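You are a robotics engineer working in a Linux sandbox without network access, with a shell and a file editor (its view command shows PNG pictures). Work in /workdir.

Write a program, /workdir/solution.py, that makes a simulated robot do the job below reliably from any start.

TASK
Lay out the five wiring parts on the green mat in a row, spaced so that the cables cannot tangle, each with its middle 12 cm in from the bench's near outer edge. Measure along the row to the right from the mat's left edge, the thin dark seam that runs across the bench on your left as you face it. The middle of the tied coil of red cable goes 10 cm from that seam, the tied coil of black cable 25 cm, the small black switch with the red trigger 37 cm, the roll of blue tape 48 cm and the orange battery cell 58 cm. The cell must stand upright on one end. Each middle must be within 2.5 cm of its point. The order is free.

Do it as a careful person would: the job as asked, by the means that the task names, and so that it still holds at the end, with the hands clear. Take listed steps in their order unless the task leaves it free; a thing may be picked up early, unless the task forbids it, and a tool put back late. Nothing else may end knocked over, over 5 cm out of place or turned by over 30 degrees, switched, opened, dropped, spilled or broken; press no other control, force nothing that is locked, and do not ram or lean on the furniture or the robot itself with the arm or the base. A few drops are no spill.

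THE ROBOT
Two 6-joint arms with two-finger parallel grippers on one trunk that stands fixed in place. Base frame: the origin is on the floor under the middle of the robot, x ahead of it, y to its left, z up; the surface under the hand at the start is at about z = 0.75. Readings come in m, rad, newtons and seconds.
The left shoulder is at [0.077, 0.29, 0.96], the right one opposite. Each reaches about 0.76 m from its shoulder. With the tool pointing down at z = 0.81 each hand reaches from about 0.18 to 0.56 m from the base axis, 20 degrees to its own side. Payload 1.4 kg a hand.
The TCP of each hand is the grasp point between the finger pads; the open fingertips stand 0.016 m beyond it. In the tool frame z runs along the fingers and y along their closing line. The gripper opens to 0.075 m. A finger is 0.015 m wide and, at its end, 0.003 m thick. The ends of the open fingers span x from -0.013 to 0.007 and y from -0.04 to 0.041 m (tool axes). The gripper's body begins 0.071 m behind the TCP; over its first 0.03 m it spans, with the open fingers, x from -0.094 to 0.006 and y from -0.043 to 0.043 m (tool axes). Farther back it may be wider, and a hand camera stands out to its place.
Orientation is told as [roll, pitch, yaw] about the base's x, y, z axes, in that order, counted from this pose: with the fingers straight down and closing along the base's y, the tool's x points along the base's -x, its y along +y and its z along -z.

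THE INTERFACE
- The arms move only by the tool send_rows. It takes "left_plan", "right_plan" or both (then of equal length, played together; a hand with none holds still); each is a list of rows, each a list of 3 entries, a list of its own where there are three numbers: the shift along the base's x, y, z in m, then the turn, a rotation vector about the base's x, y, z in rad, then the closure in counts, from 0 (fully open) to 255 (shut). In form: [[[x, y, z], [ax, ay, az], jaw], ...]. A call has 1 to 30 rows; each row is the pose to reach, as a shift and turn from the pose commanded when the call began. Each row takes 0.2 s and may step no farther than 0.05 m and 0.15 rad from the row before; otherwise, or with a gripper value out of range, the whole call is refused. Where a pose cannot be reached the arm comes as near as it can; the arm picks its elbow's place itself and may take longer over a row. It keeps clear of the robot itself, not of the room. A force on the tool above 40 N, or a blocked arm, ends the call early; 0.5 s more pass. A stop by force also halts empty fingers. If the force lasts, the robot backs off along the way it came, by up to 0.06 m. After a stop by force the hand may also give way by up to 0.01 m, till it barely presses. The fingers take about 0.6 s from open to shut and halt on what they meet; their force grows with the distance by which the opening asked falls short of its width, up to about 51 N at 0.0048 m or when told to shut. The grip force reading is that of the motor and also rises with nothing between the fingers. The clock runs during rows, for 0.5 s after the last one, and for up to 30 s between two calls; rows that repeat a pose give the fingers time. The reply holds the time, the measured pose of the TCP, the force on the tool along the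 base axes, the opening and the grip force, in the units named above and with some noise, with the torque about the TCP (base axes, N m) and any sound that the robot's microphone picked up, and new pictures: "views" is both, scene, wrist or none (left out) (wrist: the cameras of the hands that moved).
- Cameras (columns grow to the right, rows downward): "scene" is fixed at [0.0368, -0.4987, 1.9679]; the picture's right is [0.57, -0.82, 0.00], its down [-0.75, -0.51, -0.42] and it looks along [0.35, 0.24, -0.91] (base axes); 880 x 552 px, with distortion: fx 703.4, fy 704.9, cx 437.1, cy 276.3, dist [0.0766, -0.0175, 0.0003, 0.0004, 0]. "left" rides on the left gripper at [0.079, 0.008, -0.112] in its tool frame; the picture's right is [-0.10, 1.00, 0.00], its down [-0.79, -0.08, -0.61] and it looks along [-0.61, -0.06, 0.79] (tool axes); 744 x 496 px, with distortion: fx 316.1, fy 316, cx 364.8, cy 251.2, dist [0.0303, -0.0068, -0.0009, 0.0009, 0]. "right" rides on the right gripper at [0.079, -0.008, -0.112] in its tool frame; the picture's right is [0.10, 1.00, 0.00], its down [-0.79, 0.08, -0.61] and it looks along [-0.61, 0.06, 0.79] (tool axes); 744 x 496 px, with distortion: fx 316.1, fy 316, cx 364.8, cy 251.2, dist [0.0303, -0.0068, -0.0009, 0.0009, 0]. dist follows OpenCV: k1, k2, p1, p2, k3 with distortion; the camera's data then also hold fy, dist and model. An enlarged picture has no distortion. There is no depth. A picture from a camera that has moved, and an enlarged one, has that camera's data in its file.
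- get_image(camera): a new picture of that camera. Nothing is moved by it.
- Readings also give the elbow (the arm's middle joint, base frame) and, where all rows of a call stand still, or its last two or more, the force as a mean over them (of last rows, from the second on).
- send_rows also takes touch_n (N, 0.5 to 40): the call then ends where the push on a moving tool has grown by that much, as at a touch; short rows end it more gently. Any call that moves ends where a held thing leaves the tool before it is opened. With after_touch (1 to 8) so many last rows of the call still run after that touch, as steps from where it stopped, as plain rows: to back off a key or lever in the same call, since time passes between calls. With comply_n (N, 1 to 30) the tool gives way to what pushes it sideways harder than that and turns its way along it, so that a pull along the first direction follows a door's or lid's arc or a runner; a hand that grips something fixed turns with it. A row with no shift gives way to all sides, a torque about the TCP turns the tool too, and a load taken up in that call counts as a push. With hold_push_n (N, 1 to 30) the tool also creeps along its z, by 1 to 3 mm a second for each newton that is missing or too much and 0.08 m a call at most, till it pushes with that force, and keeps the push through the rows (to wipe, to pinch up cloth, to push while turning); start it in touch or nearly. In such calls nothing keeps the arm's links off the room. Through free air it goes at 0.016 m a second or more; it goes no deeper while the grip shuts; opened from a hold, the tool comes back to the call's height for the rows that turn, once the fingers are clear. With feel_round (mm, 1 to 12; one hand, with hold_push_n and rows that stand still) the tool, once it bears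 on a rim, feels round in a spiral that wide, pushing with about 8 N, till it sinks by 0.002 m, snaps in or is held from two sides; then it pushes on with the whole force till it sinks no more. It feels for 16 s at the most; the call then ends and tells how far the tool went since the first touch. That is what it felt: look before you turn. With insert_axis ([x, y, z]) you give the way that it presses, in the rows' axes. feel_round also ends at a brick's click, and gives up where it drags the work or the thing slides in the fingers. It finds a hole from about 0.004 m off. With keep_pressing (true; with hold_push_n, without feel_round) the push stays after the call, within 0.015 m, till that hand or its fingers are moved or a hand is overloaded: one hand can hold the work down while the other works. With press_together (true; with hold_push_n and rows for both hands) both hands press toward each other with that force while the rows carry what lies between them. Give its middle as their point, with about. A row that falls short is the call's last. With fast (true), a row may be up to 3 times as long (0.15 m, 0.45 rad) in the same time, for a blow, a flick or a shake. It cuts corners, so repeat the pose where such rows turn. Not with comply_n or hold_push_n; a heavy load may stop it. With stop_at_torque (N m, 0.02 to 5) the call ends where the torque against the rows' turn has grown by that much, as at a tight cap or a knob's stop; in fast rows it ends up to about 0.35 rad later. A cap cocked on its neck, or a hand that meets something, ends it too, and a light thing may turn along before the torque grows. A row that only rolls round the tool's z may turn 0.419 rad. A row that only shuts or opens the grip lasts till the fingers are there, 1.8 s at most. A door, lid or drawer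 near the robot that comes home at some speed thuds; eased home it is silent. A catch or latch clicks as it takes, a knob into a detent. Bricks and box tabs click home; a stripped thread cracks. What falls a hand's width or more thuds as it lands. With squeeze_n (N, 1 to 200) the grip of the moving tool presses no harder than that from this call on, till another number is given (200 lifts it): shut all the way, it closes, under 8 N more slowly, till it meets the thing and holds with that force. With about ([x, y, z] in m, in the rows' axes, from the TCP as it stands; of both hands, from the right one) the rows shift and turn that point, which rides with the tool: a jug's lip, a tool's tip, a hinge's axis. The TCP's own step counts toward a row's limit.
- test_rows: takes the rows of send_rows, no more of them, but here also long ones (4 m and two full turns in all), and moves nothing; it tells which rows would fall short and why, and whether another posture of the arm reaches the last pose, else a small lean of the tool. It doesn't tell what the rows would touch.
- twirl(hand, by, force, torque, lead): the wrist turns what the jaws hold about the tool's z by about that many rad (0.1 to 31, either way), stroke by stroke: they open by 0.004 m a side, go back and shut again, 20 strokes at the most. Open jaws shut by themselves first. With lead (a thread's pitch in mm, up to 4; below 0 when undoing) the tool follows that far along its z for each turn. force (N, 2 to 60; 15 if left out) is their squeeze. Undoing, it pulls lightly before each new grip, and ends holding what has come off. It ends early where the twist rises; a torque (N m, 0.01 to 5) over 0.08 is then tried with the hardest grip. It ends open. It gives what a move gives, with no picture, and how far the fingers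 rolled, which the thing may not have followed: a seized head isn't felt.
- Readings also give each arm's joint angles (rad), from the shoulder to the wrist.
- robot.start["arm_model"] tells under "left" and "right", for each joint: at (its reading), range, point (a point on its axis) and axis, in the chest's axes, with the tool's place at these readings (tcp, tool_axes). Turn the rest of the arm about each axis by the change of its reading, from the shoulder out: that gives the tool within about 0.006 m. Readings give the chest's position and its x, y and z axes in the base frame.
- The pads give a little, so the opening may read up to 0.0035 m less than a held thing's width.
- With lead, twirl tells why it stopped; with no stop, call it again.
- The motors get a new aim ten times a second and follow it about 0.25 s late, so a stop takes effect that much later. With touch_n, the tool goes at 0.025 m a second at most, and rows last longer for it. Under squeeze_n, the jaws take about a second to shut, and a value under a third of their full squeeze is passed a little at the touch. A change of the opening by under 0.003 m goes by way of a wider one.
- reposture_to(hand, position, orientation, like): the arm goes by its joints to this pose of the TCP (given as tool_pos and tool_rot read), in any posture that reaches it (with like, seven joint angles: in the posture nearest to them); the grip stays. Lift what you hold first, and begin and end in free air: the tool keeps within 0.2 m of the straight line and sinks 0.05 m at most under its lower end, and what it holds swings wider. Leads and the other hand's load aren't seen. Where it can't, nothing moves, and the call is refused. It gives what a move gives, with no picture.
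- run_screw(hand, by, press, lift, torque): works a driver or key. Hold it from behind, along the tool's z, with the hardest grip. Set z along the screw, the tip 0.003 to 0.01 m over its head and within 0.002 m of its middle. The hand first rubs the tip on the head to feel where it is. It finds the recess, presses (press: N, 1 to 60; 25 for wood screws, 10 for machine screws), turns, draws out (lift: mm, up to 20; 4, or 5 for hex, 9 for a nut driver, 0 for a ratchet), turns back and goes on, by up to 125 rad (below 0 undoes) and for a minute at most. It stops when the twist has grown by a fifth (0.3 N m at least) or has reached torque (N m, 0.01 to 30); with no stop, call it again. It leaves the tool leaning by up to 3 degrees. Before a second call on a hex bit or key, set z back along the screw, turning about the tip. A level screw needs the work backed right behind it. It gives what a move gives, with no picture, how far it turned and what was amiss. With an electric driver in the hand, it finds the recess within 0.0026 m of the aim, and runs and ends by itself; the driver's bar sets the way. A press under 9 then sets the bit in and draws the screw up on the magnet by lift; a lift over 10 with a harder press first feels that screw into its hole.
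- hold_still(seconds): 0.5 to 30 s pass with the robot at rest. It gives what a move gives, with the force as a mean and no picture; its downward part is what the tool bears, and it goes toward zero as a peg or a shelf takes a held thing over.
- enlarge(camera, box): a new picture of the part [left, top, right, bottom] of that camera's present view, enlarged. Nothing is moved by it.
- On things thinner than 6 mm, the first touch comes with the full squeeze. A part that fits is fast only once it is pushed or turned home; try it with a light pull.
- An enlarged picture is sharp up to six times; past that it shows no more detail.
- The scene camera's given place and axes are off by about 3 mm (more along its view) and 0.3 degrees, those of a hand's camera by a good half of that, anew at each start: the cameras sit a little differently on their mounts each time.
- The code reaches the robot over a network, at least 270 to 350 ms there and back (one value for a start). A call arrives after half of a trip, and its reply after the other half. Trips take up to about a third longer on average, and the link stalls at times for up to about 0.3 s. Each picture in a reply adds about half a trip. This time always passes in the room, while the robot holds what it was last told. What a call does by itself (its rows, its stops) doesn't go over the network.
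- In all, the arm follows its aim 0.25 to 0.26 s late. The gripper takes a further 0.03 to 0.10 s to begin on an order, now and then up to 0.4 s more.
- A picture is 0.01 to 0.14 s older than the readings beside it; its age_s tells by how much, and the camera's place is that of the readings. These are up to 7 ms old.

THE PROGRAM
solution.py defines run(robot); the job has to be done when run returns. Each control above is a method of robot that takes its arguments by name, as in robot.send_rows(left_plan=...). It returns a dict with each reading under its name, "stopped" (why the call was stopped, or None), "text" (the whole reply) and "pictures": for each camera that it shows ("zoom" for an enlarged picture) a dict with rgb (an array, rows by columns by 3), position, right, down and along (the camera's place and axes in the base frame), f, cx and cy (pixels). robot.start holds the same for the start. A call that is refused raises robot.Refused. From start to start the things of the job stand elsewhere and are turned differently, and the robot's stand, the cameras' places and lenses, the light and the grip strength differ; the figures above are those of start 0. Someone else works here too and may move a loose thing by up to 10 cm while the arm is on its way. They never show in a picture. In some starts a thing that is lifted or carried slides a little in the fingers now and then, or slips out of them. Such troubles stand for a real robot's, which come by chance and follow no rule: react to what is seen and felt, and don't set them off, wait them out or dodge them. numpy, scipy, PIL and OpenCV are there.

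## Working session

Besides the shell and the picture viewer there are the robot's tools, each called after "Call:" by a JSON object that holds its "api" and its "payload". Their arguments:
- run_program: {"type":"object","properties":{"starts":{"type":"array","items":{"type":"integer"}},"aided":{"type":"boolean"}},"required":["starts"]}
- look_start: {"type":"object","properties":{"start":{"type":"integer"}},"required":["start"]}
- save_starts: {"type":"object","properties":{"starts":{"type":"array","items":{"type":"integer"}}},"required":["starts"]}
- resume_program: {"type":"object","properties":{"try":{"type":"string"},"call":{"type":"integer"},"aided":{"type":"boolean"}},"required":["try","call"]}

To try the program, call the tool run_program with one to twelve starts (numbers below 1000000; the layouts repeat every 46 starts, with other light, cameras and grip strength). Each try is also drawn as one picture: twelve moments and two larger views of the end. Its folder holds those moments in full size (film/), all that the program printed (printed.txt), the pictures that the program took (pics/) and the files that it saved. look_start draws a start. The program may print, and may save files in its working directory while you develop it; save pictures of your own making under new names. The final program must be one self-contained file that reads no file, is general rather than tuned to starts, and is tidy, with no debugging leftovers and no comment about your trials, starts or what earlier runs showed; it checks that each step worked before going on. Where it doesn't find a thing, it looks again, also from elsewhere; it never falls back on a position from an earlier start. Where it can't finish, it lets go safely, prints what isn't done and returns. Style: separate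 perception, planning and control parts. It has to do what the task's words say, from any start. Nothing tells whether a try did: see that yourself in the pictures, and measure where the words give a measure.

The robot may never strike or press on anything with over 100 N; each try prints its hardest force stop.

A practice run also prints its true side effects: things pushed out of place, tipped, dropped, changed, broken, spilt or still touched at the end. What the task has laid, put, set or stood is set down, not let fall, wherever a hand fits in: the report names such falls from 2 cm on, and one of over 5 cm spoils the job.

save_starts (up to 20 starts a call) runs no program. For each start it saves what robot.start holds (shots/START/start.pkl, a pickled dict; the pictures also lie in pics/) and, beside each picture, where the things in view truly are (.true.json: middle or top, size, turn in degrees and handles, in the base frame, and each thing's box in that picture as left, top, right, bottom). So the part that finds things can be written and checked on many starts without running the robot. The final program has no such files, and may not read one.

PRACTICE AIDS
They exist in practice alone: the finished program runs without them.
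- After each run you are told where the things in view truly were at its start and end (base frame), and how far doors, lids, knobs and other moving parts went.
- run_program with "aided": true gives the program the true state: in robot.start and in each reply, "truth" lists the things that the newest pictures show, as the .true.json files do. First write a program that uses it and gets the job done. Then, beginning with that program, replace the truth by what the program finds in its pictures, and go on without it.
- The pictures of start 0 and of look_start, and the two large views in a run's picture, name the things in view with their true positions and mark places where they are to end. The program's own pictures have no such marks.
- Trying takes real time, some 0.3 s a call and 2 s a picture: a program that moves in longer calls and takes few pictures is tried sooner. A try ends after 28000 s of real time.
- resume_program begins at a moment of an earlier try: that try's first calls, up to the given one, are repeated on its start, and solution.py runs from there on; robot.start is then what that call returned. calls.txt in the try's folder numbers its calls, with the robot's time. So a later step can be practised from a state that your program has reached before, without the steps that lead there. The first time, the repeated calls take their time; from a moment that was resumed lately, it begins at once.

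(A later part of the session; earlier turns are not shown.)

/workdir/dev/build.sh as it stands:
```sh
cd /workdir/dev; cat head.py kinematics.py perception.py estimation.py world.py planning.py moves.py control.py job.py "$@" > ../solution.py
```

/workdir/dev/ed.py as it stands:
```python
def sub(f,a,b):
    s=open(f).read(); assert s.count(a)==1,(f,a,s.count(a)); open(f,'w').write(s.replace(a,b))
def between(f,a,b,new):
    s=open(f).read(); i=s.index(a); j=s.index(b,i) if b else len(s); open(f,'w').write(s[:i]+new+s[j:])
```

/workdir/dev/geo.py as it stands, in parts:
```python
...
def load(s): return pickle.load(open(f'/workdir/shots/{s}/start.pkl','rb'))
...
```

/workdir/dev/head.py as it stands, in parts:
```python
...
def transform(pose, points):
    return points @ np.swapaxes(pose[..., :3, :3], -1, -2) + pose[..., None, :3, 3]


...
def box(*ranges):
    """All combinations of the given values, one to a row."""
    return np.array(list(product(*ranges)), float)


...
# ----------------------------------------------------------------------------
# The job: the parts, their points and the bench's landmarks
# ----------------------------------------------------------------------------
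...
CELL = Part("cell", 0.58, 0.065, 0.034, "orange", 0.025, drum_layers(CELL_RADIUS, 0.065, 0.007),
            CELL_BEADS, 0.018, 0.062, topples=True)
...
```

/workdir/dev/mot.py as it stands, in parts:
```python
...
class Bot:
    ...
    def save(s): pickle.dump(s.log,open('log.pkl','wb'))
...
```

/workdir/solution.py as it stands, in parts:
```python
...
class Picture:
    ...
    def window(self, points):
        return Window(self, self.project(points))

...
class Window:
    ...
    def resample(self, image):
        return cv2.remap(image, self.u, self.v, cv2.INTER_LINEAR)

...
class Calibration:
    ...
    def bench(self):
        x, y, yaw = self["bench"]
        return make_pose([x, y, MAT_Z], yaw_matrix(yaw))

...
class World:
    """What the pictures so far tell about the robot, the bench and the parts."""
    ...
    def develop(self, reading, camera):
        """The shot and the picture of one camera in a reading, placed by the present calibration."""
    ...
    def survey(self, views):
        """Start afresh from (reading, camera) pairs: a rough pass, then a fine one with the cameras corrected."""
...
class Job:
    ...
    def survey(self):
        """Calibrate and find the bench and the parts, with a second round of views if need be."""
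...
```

```bash
cd /workdir/dev; python3 - <<'EOF'
from ed import *
sub('head.py',"# The job: the parts, their points and the bench's landmarks","# The parts, their points and the bench's landmarks")
EOF
sh build.sh; python3 - <<'EOF'
import pickle,numpy as np
exec(open('../solution.py').read())
from PIL import Image
out=[]
for run in ('028_start1','028_start16'):
    B=pickle.load(open(f'../runs/{run}/log.pkl','rb'))
    w=World(B[0][0]); w.survey(B[:14]); bench=w.calibration.bench; print(bench[:2,3],w.bench_found)
    row=[]
    for i in (2,3,4):
        shot,pic=w.develop(*B[i])
        xs=np.arange(0.45,-0.03,-0.001); ys=np.arange(0.25,-0.2,-0.001)
        g=transform(bench,box(xs,ys,(0,))).reshape(len(xs),len(ys),3)
        v=pic.window(g); im=v.resample(pic.rgb).astype(float)
        im=(255*(im/255)**0.6).astype(np.uint8); im[:12,250]=(255,0,255); im[-12:,250]=(255,0,255)
        row.append(im)
    out.append(np.hstack(row))
Image.fromarray(np.vstack(out)).save('v2.png')
EOF
```

```text
[0.3015216  0.31241957] True
[0.34933638 0.36717595] True
```

View /workdir/dev/v2.png

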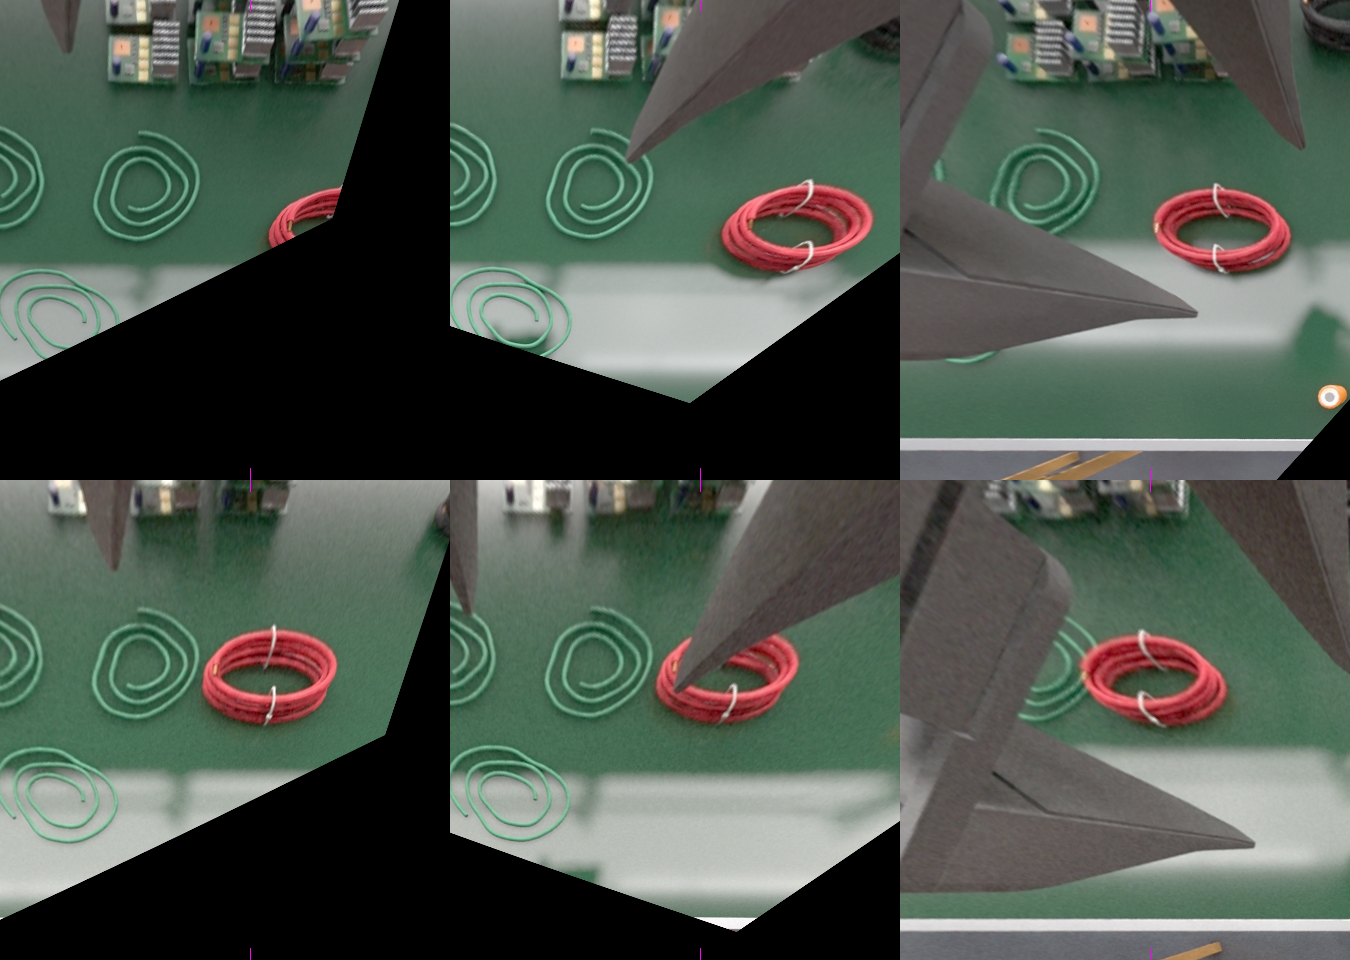

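```bash
cd /workdir; ls runs/028_start1; grep -c "" solution.py; grep -n "pickle\|note(\|truth" solution.py; md5sum solution.py; cp solution.py dev/sol_v1.py
```

```text
calls.txt
film
film.png
log.pkl
note.txt
pics
printed.txt
solution.py
1734
76537e79ce2eca24ba498c2d02966ee3  solution.py
```

Call:
{"api": "run_program", "payload": {"starts": [230,232,233,239,240,243,248,249]}}

```text
start 230: the program ran to its end; ended at 247 s after 119 calls; force stops 0; side effects: none; picture: runs/029_start230/film.png
truly, at the start (base frame, m): trigger switch middle [0.387, -0.355, 0.759], turned -66.0 degrees; yellow line second back mat top [0.5, -0.216, 0.75], turned 90.0 degrees; lithium cell middle [0.282, 0.027, 0.782], turned 178.0 degrees; tied cable hank middle [0.409, 0.165, 0.765], turned 90.0 degrees; tied cable hank middle [0.579, -0.013, 0.765], turned 90.0 degrees; masking tape middle [0.462, -0.143, 0.76], turned 94.0 degrees; switch trigger middle [0.403, -0.384, 0.759], slid to -0.0 (shut 0.0, open 0.007); controller board middle [0.64, 0.213, 0.795], turned 95.0 degrees; controller board middle [0.64, 0.213, 0.777], turned 92.0 degrees; controller board middle [0.64, 0.213, 0.759], turned 88.0 degrees; controller board middle [0.64, 0.297, 0.777], turned 87.0 degrees; controller board middle [0.64, 0.3, 0.759], turned 93.0 degrees; controller board middle [0.7, 0.214, 0.794], turned 88.0 degrees
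truly, at the end (base frame, m): trigger switch middle [0.369, -0.006, 0.759], turned -61.0 degrees; yellow line second back mat top [0.5, -0.216, 0.75], turned 90.0 degrees; lithium cell middle [0.375, -0.217, 0.782], turned 178.0 degrees; tied cable hank middle [0.37, 0.258, 0.765], turned 87.0 degrees; tied cable hank middle [0.369, 0.116, 0.765], turned 82.0 degrees; masking tape middle [0.373, -0.118, 0.76], turned 92.0 degrees; green harness wire middle [0.385, 0.554, 0.752]; green harness wire middle [0.511, 0.465, 0.752]; green harness wire middle [0.526, 0.619, 0.752]
truly, parts that move: switch trigger slides from 0 (shut) to 7 (open) mm: -0 at the start, -0 to -0 on the way, -0 at the end
All five parts are at their points.

start 232: the program ran to its end; ended at 232 s after 115 calls; force stops 0; side effects: none; picture: runs/029_start232/film.png
truly, at the start (base frame, m): trigger switch middle [0.357, -0.274, 0.759], turned 33.0 degrees; yellow line second back mat top [0.55, -0.316, 0.75], turned 90.0 degrees; lithium cell middle [0.31, -0.173, 0.783], turned 9.0 degrees; tied cable hank middle [0.492, 0.055, 0.765], turned 90.0 degrees; tied cable hank middle [0.62, -0.059, 0.765], turned 90.0 degrees; masking tape middle [0.578, -0.281, 0.76], turned 57.0 degrees; switch trigger middle [0.383, -0.254, 0.759], slid to -0.0 (shut 0.0, open 0.007)
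truly, at the end (base frame, m): trigger switch middle [0.422, -0.103, 0.759], turned 14.0 degrees; yellow line second back mat top [0.55, -0.316, 0.75], turned 90.0 degrees; lithium cell middle [0.425, -0.309, 0.782], turned 9.0 degrees; tied cable hank middle [0.424, 0.157, 0.765], turned 87.0 degrees; tied cable hank middle [0.417, 0.016, 0.765], turned 44.0 degrees; masking tape middle [0.423, -0.214, 0.76], turned 63.0 degrees; green harness wire middle [0.435, 0.454, 0.752]; green harness wire middle [0.576, 0.519, 0.752]
truly, parts that move: switch trigger slides from 0 (shut) to 7 (open) mm: -0 at the start, -0 to -0 on the way, -0 at the end
All five parts are at their points.

start 233: the program ran to its end; ended at 265 s after 124 calls; force stops 0; side effects: none; picture: runs/029_start233/film.png
truly, at the start (base frame, m): trigger switch middle [0.316, -0.299, 0.759], turned -172.0 degrees; yellow line second back mat top [0.5, -0.116, 0.75], turned 90.0 degrees; lithium cell middle [0.286, 0.074, 0.782], turned 174.0 degrees; tied cable hank middle [0.536, 0.102, 0.765], turned 90.0 degrees; tied cable hank middle [0.697, 0.1, 0.765], turned 90.0 degrees; masking tape middle [0.642, -0.146, 0.76], turned -14.0 degrees; switch trigger middle [0.284, -0.307, 0.759], slid to -0.0 (shut 0.0, open 0.007); controller board middle [0.64, 0.289, 0.795], turned 95.0 degrees; controller board middle [0.64, 0.289, 0.777], turned 92.0 degrees; controller board middle [0.64, 0.289, 0.759], turned 88.0 degrees; controller board middle [0.64, 0.373, 0.777], turned 87.0 degrees; controller board middle [0.64, 0.376, 0.759], turned 93.0 degrees; controller board middle [0.7, 0.29, 0.794], turned 88.0 degrees; controller board middle [0.7, 0.292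, 0.776], turned 91.0 degrees; controller board middle [0.7, 0.289, 0.759], turned 93.0 degrees; controller board middle [0.64, 0.456, 0.759], turned 89.0 degrees
truly, at the end (base frame, m): trigger switch middle [0.376, 0.093, 0.759], turned 134.0 degrees; yellow line second back mat top [0.5, -0.116, 0.75], turned 90.0 degrees; lithium cell middle [0.372, -0.114, 0.782], turned 174.0 degrees; tied cable hank middle [0.366, 0.363, 0.765], turned 100.0 degrees; tied cable hank middle [0.37, 0.215, 0.765], turned 84.0 degrees; masking tape middle [0.37, -0.016, 0.76], turned -25.0 degrees; green harness wire middle [0.385, 0.654, 0.752]; green harness wire middle [0.511, 0.565, 0.752]
truly, parts that move: switch trigger slides from 0 (shut) to 7 (open) mm: -0 at the start, -0 to -0 on the way, -0 at the end
All five parts are at their points.

start 239: the program ran to its end; ended at 249 s after 127 calls; force stops 0; side effects: none; picture: runs/029_start239/film.png
truly, at the start (base frame, m): trigger switch middle [0.391, -0.405, 0.759], turned 26.0 degrees; yellow line second back mat top [0.55, -0.266, 0.75], turned 90.0 degrees; lithium cell middle [0.48, -0.086, 0.782], turned -105.0 degrees; tied cable hank middle [0.48, 0.178, 0.765], turned 90.0 degrees; tied cable hank middle [0.685, 0.046, 0.765], turned 90.0 degrees; masking tape middle [0.664, -0.213, 0.76], turned 83.0 degrees; switch trigger middle [0.419, -0.388, 0.759], slid to -0.0 (shut 0.0, open 0.007)
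truly, at the end (base frame, m): trigger switch middle [0.422, -0.054, 0.759], turned 14.0 degrees; yellow line second back mat top [0.55, -0.266, 0.75], turned 90.0 degrees; lithium cell middle [0.425, -0.26, 0.782], turned -105.0 degrees; tied cable hank middle [0.425, 0.211, 0.765], turned 78.0 degrees; tied cable hank middle [0.428, 0.061, 0.765], turned 83.0 degrees; masking tape middle [0.419, -0.161, 0.76], turned 77.0 degrees; green harness wire middle [0.435, 0.504, 0.752]; green harness wire middle [0.561, 0.415, 0.752]; green harness wire middle [0.576, 0.569, 0.752]
truly, parts that move: switch trigger slides from 0 (shut) to 7 (open) mm: -0 at the start, -0 to -0 on the way, -0 at the end
All five parts are at their points.

start 240: the program ran to its end; ended at 257 s after 125 calls; force stops 0; side effects: none; picture: runs/029_start240/film.png
truly, at the start (base frame, m): trigger switch middle [0.381, -0.227, 0.759], turned -169.0 degrees; yellow line second back mat top [0.55, -0.266, 0.75], turned 90.0 degrees; lithium cell middle [0.321, -0.231, 0.782], turned 41.0 degrees; tied cable hank middle [0.512, 0.145, 0.765], turned 90.0 degrees; tied cable hank middle [0.683, -0.054, 0.765], turned 90.0 degrees; masking tape middle [0.63, -0.248, 0.76], turned -37.0 degrees; switch trigger middle [0.349, -0.237, 0.759], slid to -0.0 (shut 0.0, open 0.007)
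truly, at the end (base frame, m): trigger switch middle [0.425, -0.053, 0.759], turned 179.0 degrees; yellow line second back mat top [0.55, -0.266, 0.75], turned 90.0 degrees; lithium cell middle [0.427, -0.265, 0.782], turned 41.0 degrees; tied cable hank middle [0.422, 0.208, 0.765], turned 87.0 degrees; tied cable hank middle [0.419, 0.074, 0.765], turned 128.0 degrees; masking tape middle [0.419, -0.166, 0.76], turned -45.0 degrees; green harness wire middle [0.435, 0.504, 0.752]; green harness wire middle [0.561, 0.415, 0.752]
truly, parts that move: switch trigger slides from 0 (shut) to 7 (open) mm: -0 at the start, -0 to -0 on the way, -0 at the end
All five parts are at their points.

start 243: the program ran to its end; ended at 276 s after 132 calls; force stops 0; side effects: none; picture: runs/029_start243/film.png
truly, at the start (base frame, m): trigger switch middle [0.298, -0.139, 0.759], turned -145.0 degrees; yellow line second back mat top [0.5, -0.216, 0.75], turned 90.0 degrees; lithium cell middle [0.443, 0.013, 0.782], turned -120.0 degrees; tied cable hank middle [0.413, 0.2, 0.765], turned 90.0 degrees; tied cable hank middle [0.676, 0.106, 0.765], turned 90.0 degrees; masking tape middle [0.512, -0.108, 0.76], turned -174.0 degrees; switch trigger middle [0.273, -0.161, 0.759], slid to -0.0 (shut 0.0, open 0.007)
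truly, at the end (base frame, m): trigger switch middle [0.372, -0.005, 0.759], turned -166.0 degrees; yellow line second back mat top [0.5, -0.216, 0.75], turned 90.0 degrees; lithium cell middle [0.374, -0.209, 0.782], turned -120.0 degrees; tied cable hank middle [0.373, 0.266, 0.765], turned 92.0 degrees; tied cable hank middle [0.372, 0.117, 0.765], turned 64.0 degrees; masking tape middle [0.37, -0.107, 0.76], turned -167.0 degrees; green harness wire middle [0.385, 0.554, 0.752]; green harness wire middle [0.511, 0.465, 0.752]; green harness wire middle [0.526, 0.619, 0.752]
truly, parts that move: switch trigger slides from 0 (shut) to 7 (open) mm: -0 at the start, -0 to -0 on the way, -0 at the end
All five parts are at their points.

start 248: the program ran to its end; ended at 242 s after 116 calls; force stops 0; side effects: none; picture: runs/029_start248/film.png
truly, at the start (base frame, m): trigger switch middle [0.321, -0.348, 0.759], turned -144.0 degrees; yellow line second back mat top [0.5, -0.316, 0.75], turned 90.0 degrees; lithium cell middle [0.385, 0.097, 0.782], turned -97.0 degrees; tied cable hank middle [0.601, 0.22, 0.765], turned 90.0 degrees; tied cable hank middle [0.624, 0.025, 0.765], turned 90.0 degrees; masking tape middle [0.604, -0.231, 0.76], turned 70.0 degrees; switch trigger middle [0.296, -0.37, 0.759], slid to -0.0 (shut 0.0, open 0.007); green harness wire middle [0.511, 0.365, 0.752]
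truly, at the end (base frame, m): trigger switch middle [0.372, -0.106, 0.759], turned -165.0 degrees; yellow line second back mat top [0.5, -0.316, 0.75], turned 90.0 degrees; lithium cell middle [0.373, -0.316, 0.782], turned -97.0 degrees; tied cable hank middle [0.377, 0.159, 0.765], turned 103.0 degrees; tied cable hank middle [0.38, 0.011, 0.765], turned 80.0 degrees; masking tape middle [0.373, -0.217, 0.76], turned 68.0 degrees; green harness wire middle [0.385, 0.454, 0.752]; green harness wire middle [0.526, 0.519, 0.752]; green harness wire middle [0.511, 0.365, 0.752]
truly, parts that move: switch trigger slides from 0 (shut) to 7 (open) mm: -0 at the start, -0 to -0 on the way, -0 at the end
All five parts are at their points.

start 249: the program ran to its end; ended at 243 s after 121 calls; force stops 0; side effects: none; picture: runs/029_start249/film.png
truly, at the start (base frame, m): trigger switch middle [0.364, -0.203, 0.759], turned -120.0 degrees; yellow line second back mat top [0.5, -0.216, 0.75], turned 90.0 degrees; lithium cell middle [0.34, -0.062, 0.782], turned -175.0 degrees; tied cable hank middle [0.424, 0.218, 0.765], turned 90.0 degrees; tied cable hank middle [0.58, 0.055, 0.765], turned 90.0 degrees; masking tape middle [0.613, -0.158, 0.76], turned 85.0 degrees; switch trigger middle [0.35, -0.233, 0.759], slid to -0.0 (shut 0.0, open 0.007)
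truly, at the end (base frame, m): trigger switch middle [0.372, -0.003, 0.759], turned -61.0 degrees; yellow line second back mat top [0.5, -0.216, 0.75], turned 90.0 degrees; lithium cell middle [0.373, -0.213, 0.782], turned -171.0 degrees; tied cable hank middle [0.371, 0.261, 0.765], turned 87.0 degrees; tied cable hank middle [0.374, 0.117, 0.765], turned 124.0 degrees; masking tape middle [0.37, -0.113, 0.76], turned 75.0 degrees
truly, parts that move: switch trigger slides from 0 (shut) to 7 (open) mm: -0 at the start, -0 to -0 on the way, -0 at the end
All five parts are at their points.
```

```bash
cd /workdir; cat > dev/meas.py <<'EOF'
import sys,numpy as np
# each line: start matx maty | switch xy | cell xyz | red xy | black xy | tape xy
for l in sys.stdin:
    v=[float(x) for x in l.replace('|',' ').split()]
    if not v: continue
    ex,sy=v[1]-.25,v[2]+.581
    P={'switch':(v[3:5],.37),'cell':(v[5:7],.58),'red':(v[8:10],.10),'black':(v[10:12],.25),'tape':(v[12:14],.48)}
    e={k:np.hypot(p[0]-ex-.12,p[1]-sy+d)*1000 for k,(p,d) in P.items()}
    print(int(v[0]),' '.join('%s %.0f'%kv for kv in e.items()),'| worst %.0f mm'%max(e.values()),'| cell upright' if v[7]>.778 else '| CELL DOWN')
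EOF
python3 dev/meas.py <<'EOF'
230 .5 -.216 | .369 -.006 | .375 -.217 .782 | .37 .258 | .369 .116 | .373 -.118
232 .55 -.316 | .422 -.103 | .425 -.309 .782 | .424 .157 | .417 .016 | .423 -.214
233 .5 -.116 | .376 .093 | .372 -.114 .782 | .366 .363 | .37 .215 | .37 -.016
239 .55 -.266 | .422 -.054 | .425 -.26 .782 | .425 .211 | .428 .061 | .419 -.161
240 .55 -.266 | .425 -.053 | .427 -.265 .782 | .422 .208 | .419 .074 | .419 -.166
243 .5 -.216 | .372 -.005 | .374 -.209 .782 | .373 .266 | .372 .117 | .37 -.107
248 .5 -.316 | .372 -.106 | .373 -.316 .782 | .377 .159 | .38 .011 | .373 -.217
249 .5 -.216 | .372 -.003 | .373 -.213 .782 | .371 .261 | .374 .117 | .37 -.113
EOF
```

```text
230 switch 1 cell 5 red 7 black 1 tape 4 | worst 7 mm | cell upright
232 switch 3 cell 8 red 9 black 3 tape 3 | worst 9 mm | cell upright
233 switch 6 cell 2 red 4 black 0 tape 1 | worst 6 mm | cell upright
239 switch 2 cell 7 red 6 black 9 tape 4 | worst 9 mm | cell upright
240 switch 5 cell 7 red 7 black 9 tape 1 | worst 9 mm | cell upright
243 switch 2 cell 7 red 3 black 3 tape 8 | worst 8 mm | cell upright
248 switch 2 cell 3 red 9 black 11 tape 4 | worst 11 mm | cell upright
249 switch 3 cell 4 red 4 black 4 tape 2 | worst 4 mm | cell upright
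```

Call:
{"api": "run_program", "payload": {"starts": [20,21,22,23,24,25,26,27]}}

```text
start 20: the program ran to its end; ended at 227 s after 115 calls; force stops 0; side effects: none; picture: runs/030_start20/film.png
truly, at the start (base frame, m): trigger switch middle [0.337, -0.245, 0.759], turned 36.0 degrees; yellow line second back mat top [0.55, -0.216, 0.75], turned 90.0 degrees; lithium cell middle [0.483, -0.11, 0.782], turned -34.0 degrees; tied cable hank middle [0.567, 0.254, 0.765], turned 90.0 degrees; tied cable hank middle [0.561, -0.026, 0.765], turned 90.0 degrees; masking tape middle [0.548, -0.215, 0.76], turned -111.0 degrees; switch trigger middle [0.362, -0.223, 0.759], slid to -0.0 (shut 0.0, open 0.007); controller board middle [0.69, 0.18, 0.795], turned 95.0 degrees; controller board middle [0.69, 0.18, 0.777], turned 92.0 degrees; controller board middle [0.69, 0.18, 0.759], turned 88.0 degrees; controller board middle [0.69, 0.264, 0.777], turned 87.0 degrees
truly, at the end (base frame, m): trigger switch middle [0.426, -0.006, 0.759], turned 15.0 degrees; yellow line second back mat top [0.55, -0.216, 0.75], turned 90.0 degrees; lithium cell middle [0.428, -0.212, 0.782], turned -33.0 degrees; tied cable hank middle [0.424, 0.26, 0.765], turned 88.0 degrees; tied cable hank middle [0.423, 0.114, 0.765], turned 45.0 degrees; masking tape middle [0.424, -0.113, 0.76], turned -112.0 degrees; green harness wire middle [0.435, 0.554, 0.752]; green harness wire middle [0.561, 0.465, 0.752]
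truly, parts that move: switch trigger slides from 0 (shut) to 7 (open) mm: -0 at the start, -0 to -0 on the way, -0 at the end
All five parts are at their points.

start 21: the program ran to its end; ended at 245 s after 125 calls; force stops 0; side effects: none; picture: runs/030_start21/film.png
truly, at the start (base frame, m): trigger switch middle [0.457, -0.352, 0.759], turned -99.0 degrees; yellow line second back mat top [0.6, -0.216, 0.75], turned 90.0 degrees; lithium cell middle [0.383, -0.021, 0.782], turned -178.0 degrees; tied cable hank middle [0.54, 0.279, 0.765], turned 90.0 degrees; tied cable hank middle [0.651, -0.006, 0.765], turned 90.0 degrees; masking tape middle [0.557, -0.164, 0.76], turned -62.0 degrees; switch trigger middle [0.455, -0.385, 0.759], slid to -0.0 (shut 0.0, open 0.007)
truly, at the end (base frame, m): trigger switch middle [0.472, -0.007, 0.759], turned -120.0 degrees; yellow line second back mat top [0.6, -0.216, 0.75], turned 90.0 degrees; lithium cell middle [0.475, -0.215, 0.782], turned -178.0 degrees; tied cable hank middle [0.472, 0.259, 0.765], turned 93.0 degrees; tied cable hank middle [0.476, 0.118, 0.765], turned 114.0 degrees; masking tape middle [0.476, -0.114, 0.76], turned -61.0 degrees; green harness wire middle [0.485, 0.554, 0.752]
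truly, parts that move: switch trigger slides from 0 (shut) to 7 (open) mm: -0 at the start, -0 to -0 on the way, -0 at the end
All five parts are at their points.

start 22: the program ran to its end; ended at 240 s after 115 calls; force stops 0; side effects: none; picture: runs/030_start22/film.png
truly, at the start (base frame, m): trigger switch middle [0.435, -0.205, 0.759], turned 48.0 degrees; yellow line second back mat top [0.55, -0.266, 0.75], turned 90.0 degrees; lithium cell middle [0.41, 0.034, 0.782], turned -154.0 degrees; tied cable hank middle [0.548, 0.298, 0.765], turned 90.0 degrees; tied cable hank middle [0.619, 0.115, 0.765], turned 90.0 degrees; masking tape middle [0.556, -0.157, 0.76], turned 60.0 degrees; switch trigger middle [0.455, -0.179, 0.759], slid to -0.0 (shut 0.0, open 0.007); green harness wire middle [0.561, 0.415, 0.752]; controller board middle [0.69, 0.254, 0.795], turned 95.0 degrees; controller board middle [0.69, 0.254, 0.777], turned 92.0 degrees; green harness wire middle [0.435, 0.504, 0.752]
truly, at the end (base frame, m): trigger switch middle [0.421, -0.05, 0.759], turned -32.0 degrees; yellow line second back mat top [0.55, -0.266, 0.75], turned 90.0 degrees; lithium cell middle [0.426, -0.261, 0.782], turned -154.0 degrees; tied cable hank middle [0.428, 0.211, 0.765], turned 86.0 degrees; tied cable hank middle [0.422, 0.067, 0.765], turned 133.0 degrees; masking tape middle [0.426, -0.159, 0.76], turned 61.0 degrees; green harness wire middle [0.435, 0.504, 0.752]; green harness wire middle [0.561, 0.415, 0.752]
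truly, parts that move: switch trigger slides from 0 (shut) to 7 (open) mm: -0 at the start, -0 to -0 on the way, -0 at the end
All five parts are at their points.

start 23: the program ran to its end; ended at 244 s after 121 calls; force stops 0; side effects: none; picture: runs/030_start23/film.png
truly, at the start (base frame, m): trigger switch middle [0.387, -0.189, 0.759], turned -135.0 degrees; yellow line second back mat top [0.5, -0.216, 0.75], turned 90.0 degrees; lithium cell middle [0.284, -0.086, 0.782], turned 134.0 degrees; tied cable hank middle [0.567, 0.212, 0.765], turned 90.0 degrees; tied cable hank middle [0.703, 0.049, 0.765], turned 90.0 degrees; masking tape middle [0.551, -0.133, 0.76], turned -82.0 degrees; switch trigger middle [0.366, -0.215, 0.759], slid to -0.0 (shut 0.0, open 0.007); controller board middle [0.64, 0.267, 0.795], turned 95.0 degrees; controller board middle [0.64, 0.267, 0.777], turned 92.0 degrees; controller board middle [0.64, 0.267, 0.759], turned 88.0 degrees; controller board middle [0.64, 0.351, 0.777], turned 87.0 degrees
truly, at the end (base frame, m): trigger switch middle [0.373, -0.005, 0.759], turned -165.0 degrees; yellow line second back mat top [0.5, -0.216, 0.75], turned 90.0 degrees; lithium cell middle [0.375, -0.212, 0.782], turned 134.0 degrees; tied cable hank middle [0.368, 0.261, 0.765], turned 87.0 degrees; tied cable hank middle [0.375, 0.106, 0.765], turned 79.0 degrees; masking tape middle [0.371, -0.114, 0.76], turned -81.0 degrees; green harness wire middle [0.385, 0.554, 0.752]; green harness wire middle [0.511, 0.465, 0.752]; green harness wire middle [0.526, 0.619, 0.752]
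truly, parts that move: switch trigger slides from 0 (shut) to 7 (open) mm: -0 at the start, -0 to -0 on the way, -0 at the end
All five parts are at their points.

start 24: the program ran to its end; ended at 309 s after 155 calls; force stops 0; side effects: none; picture: runs/030_start24/film.png
truly, at the start (base frame, m): trigger switch middle [0.449, -0.36, 0.759], turned 77.0 degrees; yellow line second back mat top [0.6, -0.266, 0.75], turned 90.0 degrees; lithium cell middle [0.456, -0.001, 0.782], turned 139.0 degrees; tied cable hank middle [0.602, 0.152, 0.765], turned 90.0 degrees; tied cable hank middle [0.556, 0.015, 0.765], turned 90.0 degrees; masking tape middle [0.742, -0.174, 0.76], turned 55.0 degrees; switch trigger middle [0.454, -0.327, 0.759], slid to -0.0 (shut 0.0, open 0.007)
truly, at the end (base frame, m): trigger switch middle [0.469, -0.057, 0.759], turned 103.0 degrees; yellow line second back mat top [0.6, -0.266, 0.75], turned 90.0 degrees; lithium cell middle [0.477, -0.263, 0.782], turned 139.0 degrees; tied cable hank middle [0.473, 0.212, 0.765], turned 83.0 degrees; tied cable hank middle [0.474, 0.062, 0.765], turned 131.0 degrees; masking tape middle [0.477, -0.162, 0.76], turned 53.0 degrees; green harness wire middle [0.485, 0.504, 0.752]
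truly, parts that move: switch trigger slides from 0 (shut) to 7 (open) mm: -0 at the start, -0 to -0 on the way, -0 at the end
All five parts are at their points.

start 25: the program ran to its end; ended at 232 s after 111 calls; force stops 0; side effects: none; picture: runs/030_start25/film.png
truly, at the start (base frame, m): trigger switch middle [0.368, -0.331, 0.759], turned -117.0 degrees; yellow line second back mat top [0.55, -0.216, 0.75], turned 90.0 degrees; lithium cell middle [0.367, -0.154, 0.782], turned 80.0 degrees; tied cable hank middle [0.615, 0.23, 0.765], turned 90.0 degrees; tied cable hank middle [0.539, 0.033, 0.765], turned 90.0 degrees; masking tape middle [0.549, -0.166, 0.76], turned -64.0 degrees; switch trigger middle [0.356, -0.362, 0.759], slid to -0.0 (shut 0.0, open 0.007); controller board middle [0.69, 0.262, 0.795], turned 95.0 degrees; controller board middle [0.69, 0.262, 0.777], turned 92.0 degrees
truly, at the end (base frame, m): trigger switch middle [0.42, -0.004, 0.759], turned -105.0 degrees; yellow line second back mat top [0.55, -0.216, 0.75], turned 90.0 degrees; lithium cell middle [0.425, -0.209, 0.782], turned 80.0 degrees; tied cable hank middle [0.424, 0.265, 0.765], turned 88.0 degrees; tied cable hank middle [0.42, 0.11, 0.765], turned 130.0 degrees; masking tape middle [0.426, -0.109, 0.76], turned -60.0 degrees; green harness wire middle [0.435, 0.554, 0.752]; green harness wire middle [0.561, 0.465, 0.752]
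truly, parts that move: switch trigger slides from 0 (shut) to 7 (open) mm: -0 at the start, -0 to -0 on the way, -0 at the end
All five parts are at their points.

start 26: the program ran to its end; ended at 273 s after 133 calls; force stops 0; side effects: none; picture: runs/030_start26/film.png
truly, at the start (base frame, m): trigger switch middle [0.524, -0.137, 0.759], turned -52.0 degrees; yellow line second back mat top [0.6, -0.216, 0.75], turned 90.0 degrees; lithium cell middle [0.433, 0.149, 0.782], turned 169.0 degrees; tied cable hank middle [0.608, 0.248, 0.765], turned 90.0 degrees; tied cable hank middle [0.715, 0.158, 0.765], turned 90.0 degrees; masking tape middle [0.683, -0.119, 0.76], turned -101.0 degrees; switch trigger middle [0.547, -0.161, 0.759], slid to -0.0 (shut 0.0, open 0.007)
truly, at the end (base frame, m): trigger switch middle [0.472, -0.004, 0.759], turned -45.0 degrees; yellow line second back mat top [0.6, -0.216, 0.75], turned 90.0 degrees; lithium cell middle [0.471, -0.212, 0.782], turned 173.0 degrees; tied cable hank middle [0.473, 0.26, 0.765], turned 89.0 degrees; tied cable hank middle [0.478, 0.107, 0.765], turned 72.0 degrees; masking tape middle [0.469, -0.114, 0.76], turned -126.0 degrees; green harness wire middle [0.485, 0.554, 0.752]
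truly, parts that move: switch trigger slides from 0 (shut) to 7 (open) mm: -0 at the start, -0 to -0 on the way, -0 at the end
All five parts are at their points.

start 27: the program ran to its end; ended at 241 s after 120 calls; force stops 0; side effects: none; picture: runs/030_start27/film.png
truly, at the start (base frame, m): trigger switch middle [0.359, -0.444, 0.759], turned -103.0 degrees; yellow line second back mat top [0.5, -0.266, 0.75], turned 90.0 degrees; lithium cell middle [0.383, -0.111, 0.782], turned -29.0 degrees; tied cable hank middle [0.454, -0.039, 0.765], turned 90.0 degrees; tied cable hank middle [0.66, -0.095, 0.765], turned 90.0 degrees; masking tape middle [0.631, -0.33, 0.76], turned -2.0 degrees; switch trigger middle [0.355, -0.477, 0.759], slid to -0.0 (shut 0.0, open 0.007); controller board middle [0.64, 0.127, 0.795], turned 95.0 degrees; controller board middle [0.64, 0.127, 0.777], turned 92.0 degrees; controller board middle [0.64, 0.127, 0.759], turned 88.0 degrees; controller board middle [0.64, 0.211, 0.777], turned 87.0 degrees
truly, at the end (base frame, m): trigger switch middle [0.375, -0.054, 0.759], turned -90.0 degrees; yellow line second back mat top [0.5, -0.266, 0.75], turned 90.0 degrees; lithium cell middle [0.375, -0.263, 0.782], turned -30.0 degrees; tied cable hank middle [0.37, 0.205, 0.765], turned 87.0 degrees; tied cable hank middle [0.369, 0.065, 0.765], turned 133.0 degrees; masking tape middle [0.364, -0.166, 0.76], turned -11.0 degrees; green harness wire middle [0.385, 0.504, 0.752]; green harness wire middle [0.511, 0.415, 0.752]; green harness wire middle [0.526, 0.569, 0.752]
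truly, parts that move: switch trigger slides from 0 (shut) to 7 (open) mm: -0 at the start, -0 to -0 on the way, -0 at the end
All five parts are at their points.
```

```bash
cd /workdir; python3 dev/meas.py <<'EOF'
20 .55 -.216 | .426 -.006 | .428 -.212 .782 | .424 .26 | .423 .114 | .424 -.113
21 .6 -.216 | .472 -.007 | .475 -.215 .782 | .472 .259 | .476 .118 | .476 -.114
22 .55 -.266 | .421 -.05 | .426 -.261 .782 | .428 .211 | .422 .067 | .426 -.159
23 .5 -.216 | .373 -.005 | .375 -.212 .782 | .368 .261 | .375 .106 | .371 -.114
24 .6 -.266 | .469 -.057 | .477 -.263 .782 | .473 .212 | .474 .062 | .477 -.162
25 .55 -.216 | .42 -.004 | .425 -.209 .782 | .424 .265 | .42 .11 | .426 -.109
26 .6 -.216 | .472 -.004 | .471 -.212 .782 | .473 .26 | .478 .107 | .469 -.114
27 .5 -.266 | .375 -.054 | .375 -.263 .782 | .37 .205 | .369 .065 | .364 -.166
EOF
```

```text
20 switch 6 cell 9 red 6 black 3 tape 4 | worst 9 mm | cell upright
21 switch 3 cell 5 red 6 black 7 tape 6 | worst 7 mm | cell upright
22 switch 5 cell 7 red 9 black 3 tape 8 | worst 9 mm | cell upright
23 switch 3 cell 6 red 4 black 10 tape 1 | worst 10 mm | cell upright
24 switch 2 cell 7 red 4 black 5 tape 8 | worst 8 mm | cell upright
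25 switch 1 cell 8 red 4 black 5 tape 8 | worst 8 mm | cell upright
26 switch 2 cell 3 red 6 black 11 tape 1 | worst 11 mm | cell upright
27 switch 5 cell 5 red 10 black 1 tape 6 | worst 10 mm | cell upright
```

Call:
{"api": "run_program", "payload": {"starts": [28,29,30,31,32,33,34,35]}}

```text
start 28: the program ran to its end; ended at 261 s after 123 calls; force stops 0; side effects: none; picture: runs/031_start28/film.png
truly, at the start (base frame, m): trigger switch middle [0.376, -0.169, 0.759], turned -147.0 degrees; yellow line second back mat top [0.5, -0.216, 0.75], turned 90.0 degrees; lithium cell middle [0.356, 0.045, 0.782], turned -136.0 degrees; tied cable hank middle [0.544, 0.265, 0.765], turned 90.0 degrees; tied cable hank middle [0.673, 0.127, 0.765], turned 90.0 degrees; masking tape middle [0.491, -0.103, 0.76], turned -126.0 degrees; switch trigger middle [0.35, -0.19, 0.759], slid to -0.0 (shut 0.0, open 0.007); controller board middle [0.64, 0.242, 0.795], turned 95.0 degrees; controller board middle [0.64, 0.242, 0.777], turned 92.0 degrees; controller board middle [0.64, 0.242, 0.759], turned 88.0 degrees
truly, at the end (base frame, m): trigger switch middle [0.369, -0.005, 0.759], turned -74.0 degrees; yellow line second back mat top [0.5, -0.216, 0.75], turned 90.0 degrees; lithium cell middle [0.372, -0.214, 0.782], turned -152.0 degrees; tied cable hank middle [0.373, 0.262, 0.765], turned 88.0 degrees; tied cable hank middle [0.369, 0.114, 0.765], turned 62.0 degrees; masking tape middle [0.376, -0.117, 0.76], turned -127.0 degrees; green harness wire middle [0.385, 0.554, 0.752]; green harness wire middle [0.511, 0.465, 0.752]; green harness wire middle [0.526, 0.619, 0.752]
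truly, parts that move: switch trigger slides from 0 (shut) to 7 (open) mm: -0 at the start, -0 to -0 on the way, -0 at the end
All five parts are at their points.

start 29: the program ran to its end; ended at 258 s after 121 calls; force stops 0; side effects: none; picture: runs/031_start29/film.png
truly, at the start (base frame, m): trigger switch middle [0.351, -0.38, 0.759], turned -104.0 degrees; yellow line second back mat top [0.55, -0.266, 0.75], turned 90.0 degrees; lithium cell middle [0.386, 0.025, 0.782], turned -116.0 degrees; tied cable hank middle [0.602, 0.095, 0.765], turned 90.0 degrees; tied cable hank middle [0.67, -0.099, 0.765], turned 90.0 degrees; masking tape middle [0.515, -0.148, 0.76], turned 7.0 degrees; switch trigger middle [0.346, -0.413, 0.759], slid to -0.0 (shut 0.0, open 0.007)
truly, at the end (base frame, m): trigger switch middle [0.42, -0.055, 0.759], turned -74.0 degrees; yellow line second back mat top [0.55, -0.266, 0.75], turned 90.0 degrees; lithium cell middle [0.423, -0.265, 0.782], turned -118.0 degrees; tied cable hank middle [0.425, 0.212, 0.765], turned 103.0 degrees; tied cable hank middle [0.425, 0.065, 0.765], turned 114.0 degrees; masking tape middle [0.428, -0.165, 0.76], turned 4.0 degrees; green harness wire middle [0.435, 0.504, 0.752]; green harness wire middle [0.561, 0.415, 0.752]; green harness wire middle [0.576, 0.569, 0.752]
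truly, parts that move: switch trigger slides from 0 (shut) to 7 (open) mm: -0 at the start, -0 to -0 on the way, -0 at the end
All five parts are at their points.

start 30: the program ran to its end; ended at 314 s after 141 calls; force stops 0; side effects: none; picture: runs/031_start30/film.png
truly, at the start (base frame, m): trigger switch middle [0.373, -0.439, 0.76], turned -66.0 degrees; yellow line second back mat top [0.6, -0.216, 0.75], turned 90.0 degrees; lithium cell middle [0.401, -0.224, 0.782], turned 27.0 degrees; tied cable hank middle [0.584, 0.228, 0.765], turned 90.0 degrees; tied cable hank middle [0.678, -0.069, 0.765], turned 90.0 degrees; masking tape middle [0.631, -0.273, 0.76], turned -45.0 degrees; switch trigger middle [0.39, -0.468, 0.76], slid to -0.0 (shut 0.0, open 0.007)
truly, at the end (base frame, m): trigger switch middle [0.472, 0.0, 0.759], turned -61.0 degrees; yellow line second back mat top [0.6, -0.216, 0.75], turned 90.0 degrees; lithium cell middle [0.477, -0.21, 0.782], turned 27.0 degrees; tied cable hank middle [0.477, 0.263, 0.765], turned 78.0 degrees; masking tape middle [0.473, -0.117, 0.76], turned -47.0 degrees; green harness wire middle [0.485, 0.555, 0.752]
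truly, parts that move: switch trigger slides from 0 (shut) to 7 (open) mm: -0 at the start, -0 to -0 on the way, -0 at the end
Not done: black coil.

start 31: the program ran to its end; ended at 274 s after 136 calls; force stops 0; side effects: none; picture: runs/031_start31/film.png
truly, at the start (base frame, m): trigger switch middle [0.453, -0.408, 0.759], turned 72.0 degrees; yellow line second back mat top [0.55, -0.216, 0.75], turned 90.0 degrees; lithium cell middle [0.334, -0.137, 0.782], turned 150.0 degrees; tied cable hank middle [0.455, 0.159, 0.765], turned 90.0 degrees; tied cable hank middle [0.496, -0.042, 0.765], turned 90.0 degrees; masking tape middle [0.641, -0.141, 0.76], turned 102.0 degrees; switch trigger middle [0.46, -0.376, 0.759], slid to -0.0 (shut 0.0, open 0.007); controller board middle [0.69, 0.216, 0.795], turned 95.0 degrees; controller board middle [0.69, 0.216, 0.777], turned 92.0 degrees; controller board middle [0.69, 0.216, 0.759], turned 88.0 degrees
truly, at the end (base frame, m): trigger switch middle [0.422, -0.003, 0.759], turned 91.0 degrees; yellow line second back mat top [0.55, -0.216, 0.75], turned 90.0 degrees; lithium cell middle [0.424, -0.211, 0.782], turned 150.0 degrees; tied cable hank middle [0.42, 0.258, 0.765], turned 89.0 degrees; tied cable hank middle [0.416, 0.115, 0.765], turned 48.0 degrees; masking tape middle [0.417, -0.116, 0.76], turned 80.0 degrees; green harness wire middle [0.435, 0.554, 0.752]; green harness wire middle [0.561, 0.465, 0.752]
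truly, parts that move: switch trigger slides from 0 (shut) to 7 (open) mm: -0 at the start, -0 to -0 on the way, -0 at the end
All five parts are at their points.

start 32: the program ran to its end; ended at 308 s after 152 calls; force stops 0; side effects: none; picture: runs/031_start32/film.png
truly, at the start (base frame, m): trigger switch middle [0.478, -0.472, 0.759], turned 37.0 degrees; yellow line second back mat top [0.6, -0.316, 0.75], turned 90.0 degrees; lithium cell middle [0.493, -0.223, 0.782], turned 16.0 degrees; tied cable hank middle [0.588, 0.047, 0.765], turned 90.0 degrees; tied cable hank middle [0.767, -0.109, 0.765], turned 90.0 degrees; masking tape middle [0.687, -0.281, 0.76], turned 7.0 degrees; switch trigger middle [0.503, -0.45, 0.759], slid to -0.0 (shut 0.0, open 0.007)
truly, at the end (base frame, m): trigger switch middle [0.475, -0.104, 0.759], turned 14.0 degrees; yellow line second back mat top [0.6, -0.316, 0.75], turned 90.0 degrees; lithium cell middle [0.48, -0.316, 0.782], turned 14.0 degrees; tied cable hank middle [0.478, 0.159, 0.765], turned 91.0 degrees; tied cable hank middle [0.478, 0.012, 0.765], turned 130.0 degrees; masking tape middle [0.475, -0.21, 0.76], turned 12.0 degrees; green harness wire middle [0.485, 0.454, 0.752]
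truly, parts that move: switch trigger slides from 0 (shut) to 7 (open) mm: -0 at the start, -0 to -0 on the way, -0 at the end
All five parts are at their points.

start 33: the program ran to its end; ended at 234 s after 119 calls; force stops 0; side effects: none; picture: runs/031_start33/film.png
truly, at the start (base frame, m): trigger switch middle [0.439, -0.318, 0.759], turned 175.0 degrees; yellow line second back mat top [0.55, -0.266, 0.75], turned 90.0 degrees; lithium cell middle [0.321, -0.159, 0.783], turned 134.0 degrees; tied cable hank middle [0.589, 0.263, 0.765], turned 90.0 degrees; tied cable hank middle [0.526, -0.008, 0.765], turned 90.0 degrees; masking tape middle [0.645, -0.095, 0.76], turned 3.0 degrees; switch trigger middle [0.406, -0.318, 0.759], slid to -0.0 (shut 0.0, open 0.007)
truly, at the end (base frame, m): trigger switch middle [0.422, -0.055, 0.759], turned 179.0 degrees; yellow line second back mat top [0.55, -0.266, 0.75], turned 90.0 degrees; lithium cell middle [0.425, -0.266, 0.782], turned 133.0 degrees; tied cable hank middle [0.417, 0.213, 0.765], turned 78.0 degrees; tied cable hank middle [0.423, 0.058, 0.765], turned 131.0 degrees; masking tape middle [0.421, -0.164, 0.76], turned -20.0 degrees; green harness wire middle [0.435, 0.505, 0.752]; green harness wire middle [0.561, 0.415, 0.752]
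truly, parts that move: switch trigger slides from 0 (shut) to 7 (open) mm: -0 at the start, -0 to -0 on the way, -0 at the end
All five parts are at their points.

start 34: the program ran to its end; ended at 284 s after 141 calls; force stops 0; side effects: none; picture: runs/031_start34/film.png
truly, at the start (base frame, m): trigger switch middle [0.382, -0.348, 0.759], turned -135.0 degrees; yellow line second back mat top [0.55, -0.266, 0.75], turned 90.0 degrees; lithium cell middle [0.356, -0.223, 0.782], turned 46.0 degrees; tied cable hank middle [0.535, -0.02, 0.765], turned 90.0 degrees; tied cable hank middle [0.721, -0.004, 0.765], turned 90.0 degrees; masking tape middle [0.52, -0.227, 0.76], turned -161.0 degrees; switch trigger middle [0.361, -0.374, 0.759], slid to -0.0 (shut 0.0, open 0.007)
truly, at the end (base frame, m): trigger switch middle [0.424, -0.058, 0.759], turned -164.0 degrees; yellow line second back mat top [0.55, -0.266, 0.75], turned 90.0 degrees; lithium cell middle [0.427, -0.268, 0.782], turned 46.0 degrees; tied cable hank middle [0.418, 0.209, 0.765], turned 93.0 degrees; tied cable hank middle [0.419, 0.061, 0.765], turned 41.0 degrees; masking tape middle [0.422, -0.165, 0.76], turned -158.0 degrees; green harness wire middle [0.435, 0.504, 0.752]; green harness wire middle [0.561, 0.415, 0.752]
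truly, parts that move: switch trigger slides from 0 (shut) to 7 (open) mm: -0 at the start, -0 to -0 on the way, -0 at the end
All five parts are at their points.

start 35: the program ran to its end; ended at 265 s after 138 calls; force stops 0; side effects: none; picture: runs/031_start35/film.png
truly, at the start (base frame, m): trigger switch middle [0.384, -0.513, 0.759], turned -36.0 degrees; yellow line second back mat top [0.6, -0.316, 0.75], turned 90.0 degrees; lithium cell middle [0.523, -0.125, 0.782], turned 112.0 degrees; tied cable hank middle [0.571, -0.017, 0.765], turned 90.0 degrees; tied cable hank middle [0.759, -0.1, 0.765], turned 90.0 degrees; masking tape middle [0.676, -0.359, 0.76], turned 16.0 degrees; switch trigger middle [0.413, -0.53, 0.759], slid to -0.0 (shut 0.0, open 0.007)
truly, at the end (base frame, m): trigger switch middle [0.473, -0.103, 0.759], turned -31.0 degrees; yellow line second back mat top [0.6, -0.316, 0.75], turned 90.0 degrees; lithium cell middle [0.478, -0.317, 0.782], turned 107.0 degrees; tied cable hank middle [0.47, 0.165, 0.765], turned 74.0 degrees; tied cable hank middle [0.476, 0.019, 0.765], turned 147.0 degrees; masking tape middle [0.476, -0.215, 0.76], turned 20.0 degrees; green harness wire middle [0.485, 0.454, 0.752]
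truly, parts that move: switch trigger slides from 0 (shut) to 7 (open) mm: -0 at the start, -0 to -0 on the way, -0 at the end
All five parts are at their points.
```

```bash
cd /workdir; md5sum solution.py dev/sol_v1.py; python3 dev/meas.py <<'EOF'
28 .5 -.216 | .369 -.005 | .372 -.214 .782 | .373 .262 | .369 .114 | .376 -.117
29 .55 -.266 | .42 -.055 | .423 -.265 .782 | .425 .212 | .425 .065 | .428 -.165
31 .55 -.216 | .422 -.003 | .424 -.211 .782 | .42 .258 | .416 .115 | .417 -.116
32 .6 -.316 | .475 -.104 | .48 -.316 .782 | .478 .159 | .478 .012 | .475 -.21
33 .55 -.266 | .422 -.055 | .425 -.266 .782 | .417 .213 | .423 .058 | .421 -.164
34 .55 -.266 | .424 -.058 | .427 -.268 .782 | .418 .209 | .419 .061 | .422 -.165
35 .6 -.316 | .473 -.103 | .478 -.317 .782 | .47 .165 | .476 .019 | .476 -.215
EOF
ls runs/031_start30/pics | grep png | tr '\n' ' '; echo; tail -n 50 runs/031_start30/calls.txt | tr '\n' ';'
```

```text
76537e79ce2eca24ba498c2d02966ee3  solution.py
76537e79ce2eca24ba498c2d02966ee3  dev/sol_v1.py
28 switch 1 cell 2 red 4 black 1 tape 6 | worst 6 mm | cell upright
29 switch 0 cell 3 red 6 black 5 tape 8 | worst 8 mm | cell upright
31 switch 3 cell 6 red 7 black 4 tape 3 | worst 7 mm | cell upright
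32 switch 5 cell 10 red 10 black 9 tape 7 | worst 10 mm | cell upright
33 switch 2 cell 5 red 4 black 8 tape 1 | worst 8 mm | cell upright
34 switch 5 cell 8 red 6 black 4 tape 2 | worst 8 mm | cell upright
35 switch 4 cell 8 red 0 black 7 tape 6 | worst 8 mm | cell upright
000_left.png 000_right.png 000_scene.png 004_left.png 006_left.png 009_left.png 011_left.png 014_left.png 016_left.png 020_right.png 023_right.png 025_right.png 028_right.png 030_right.png 033_scene.png 036_right.png 054_right.png 058_left.png 075_left.png 079_right.png 094_right.png 097_right.png 113_right.png 116_right.png 131_right.png 133_right.png 148_right.png 150_right.png 164_right.png 167_right.png 170_left.png 172_scene.png 
92 190.5 s get_image;93 193.2 s send_rows;94 195.5 s send_rows;95 197.0 s send_rows;96 199.3 s send_rows;97 200.4 s send_rows;98 203.7 s send_rows;99 206.1 s send_rows;100 207.6 s send_rows;101 209.2 s send_rows;102 211.0 s send_rows;103 212.0 s send_rows;104 213.6 s send_rows;105 214.0 s get_image;106 216.5 s send_rows;107 216.8 s get_image;108 219.8 s send_rows;109 222.3 s send_rows;110 223.9 s send_rows;111 226.0 s send_rows;112 227.1 s send_rows;113 230.4 s send_rows;114 231.8 s send_rows;115 234.0 s send_rows;116 235.5 s send_rows;117 237.6 s send_rows;118 239.1 s send_rows;119 240.7 s send_rows;120 241.1 s get_image;121 243.4 s send_rows;122 243.8 s get_image;123 246.6 s send_rows;124 248.9 s send_rows;125 250.6 s send_rows;126 253.1 s send_rows;127 254.2 s send_rows;128 257.4 s send_rows;129 260.5 s send_rows;130 262.0 s send_rows;131 263.7 s send_rows;132 265.5 s send_rows;133 267.2 s send_rows;134 267.6 s get_image;135 301.9 s send_rows;136 302.3 s get_image;137 306.1 s send_rows;138 309.3 s send_rows;139 309.8 s get_image;140 313.5 s send_rows;141 313.8 s get_image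;
```

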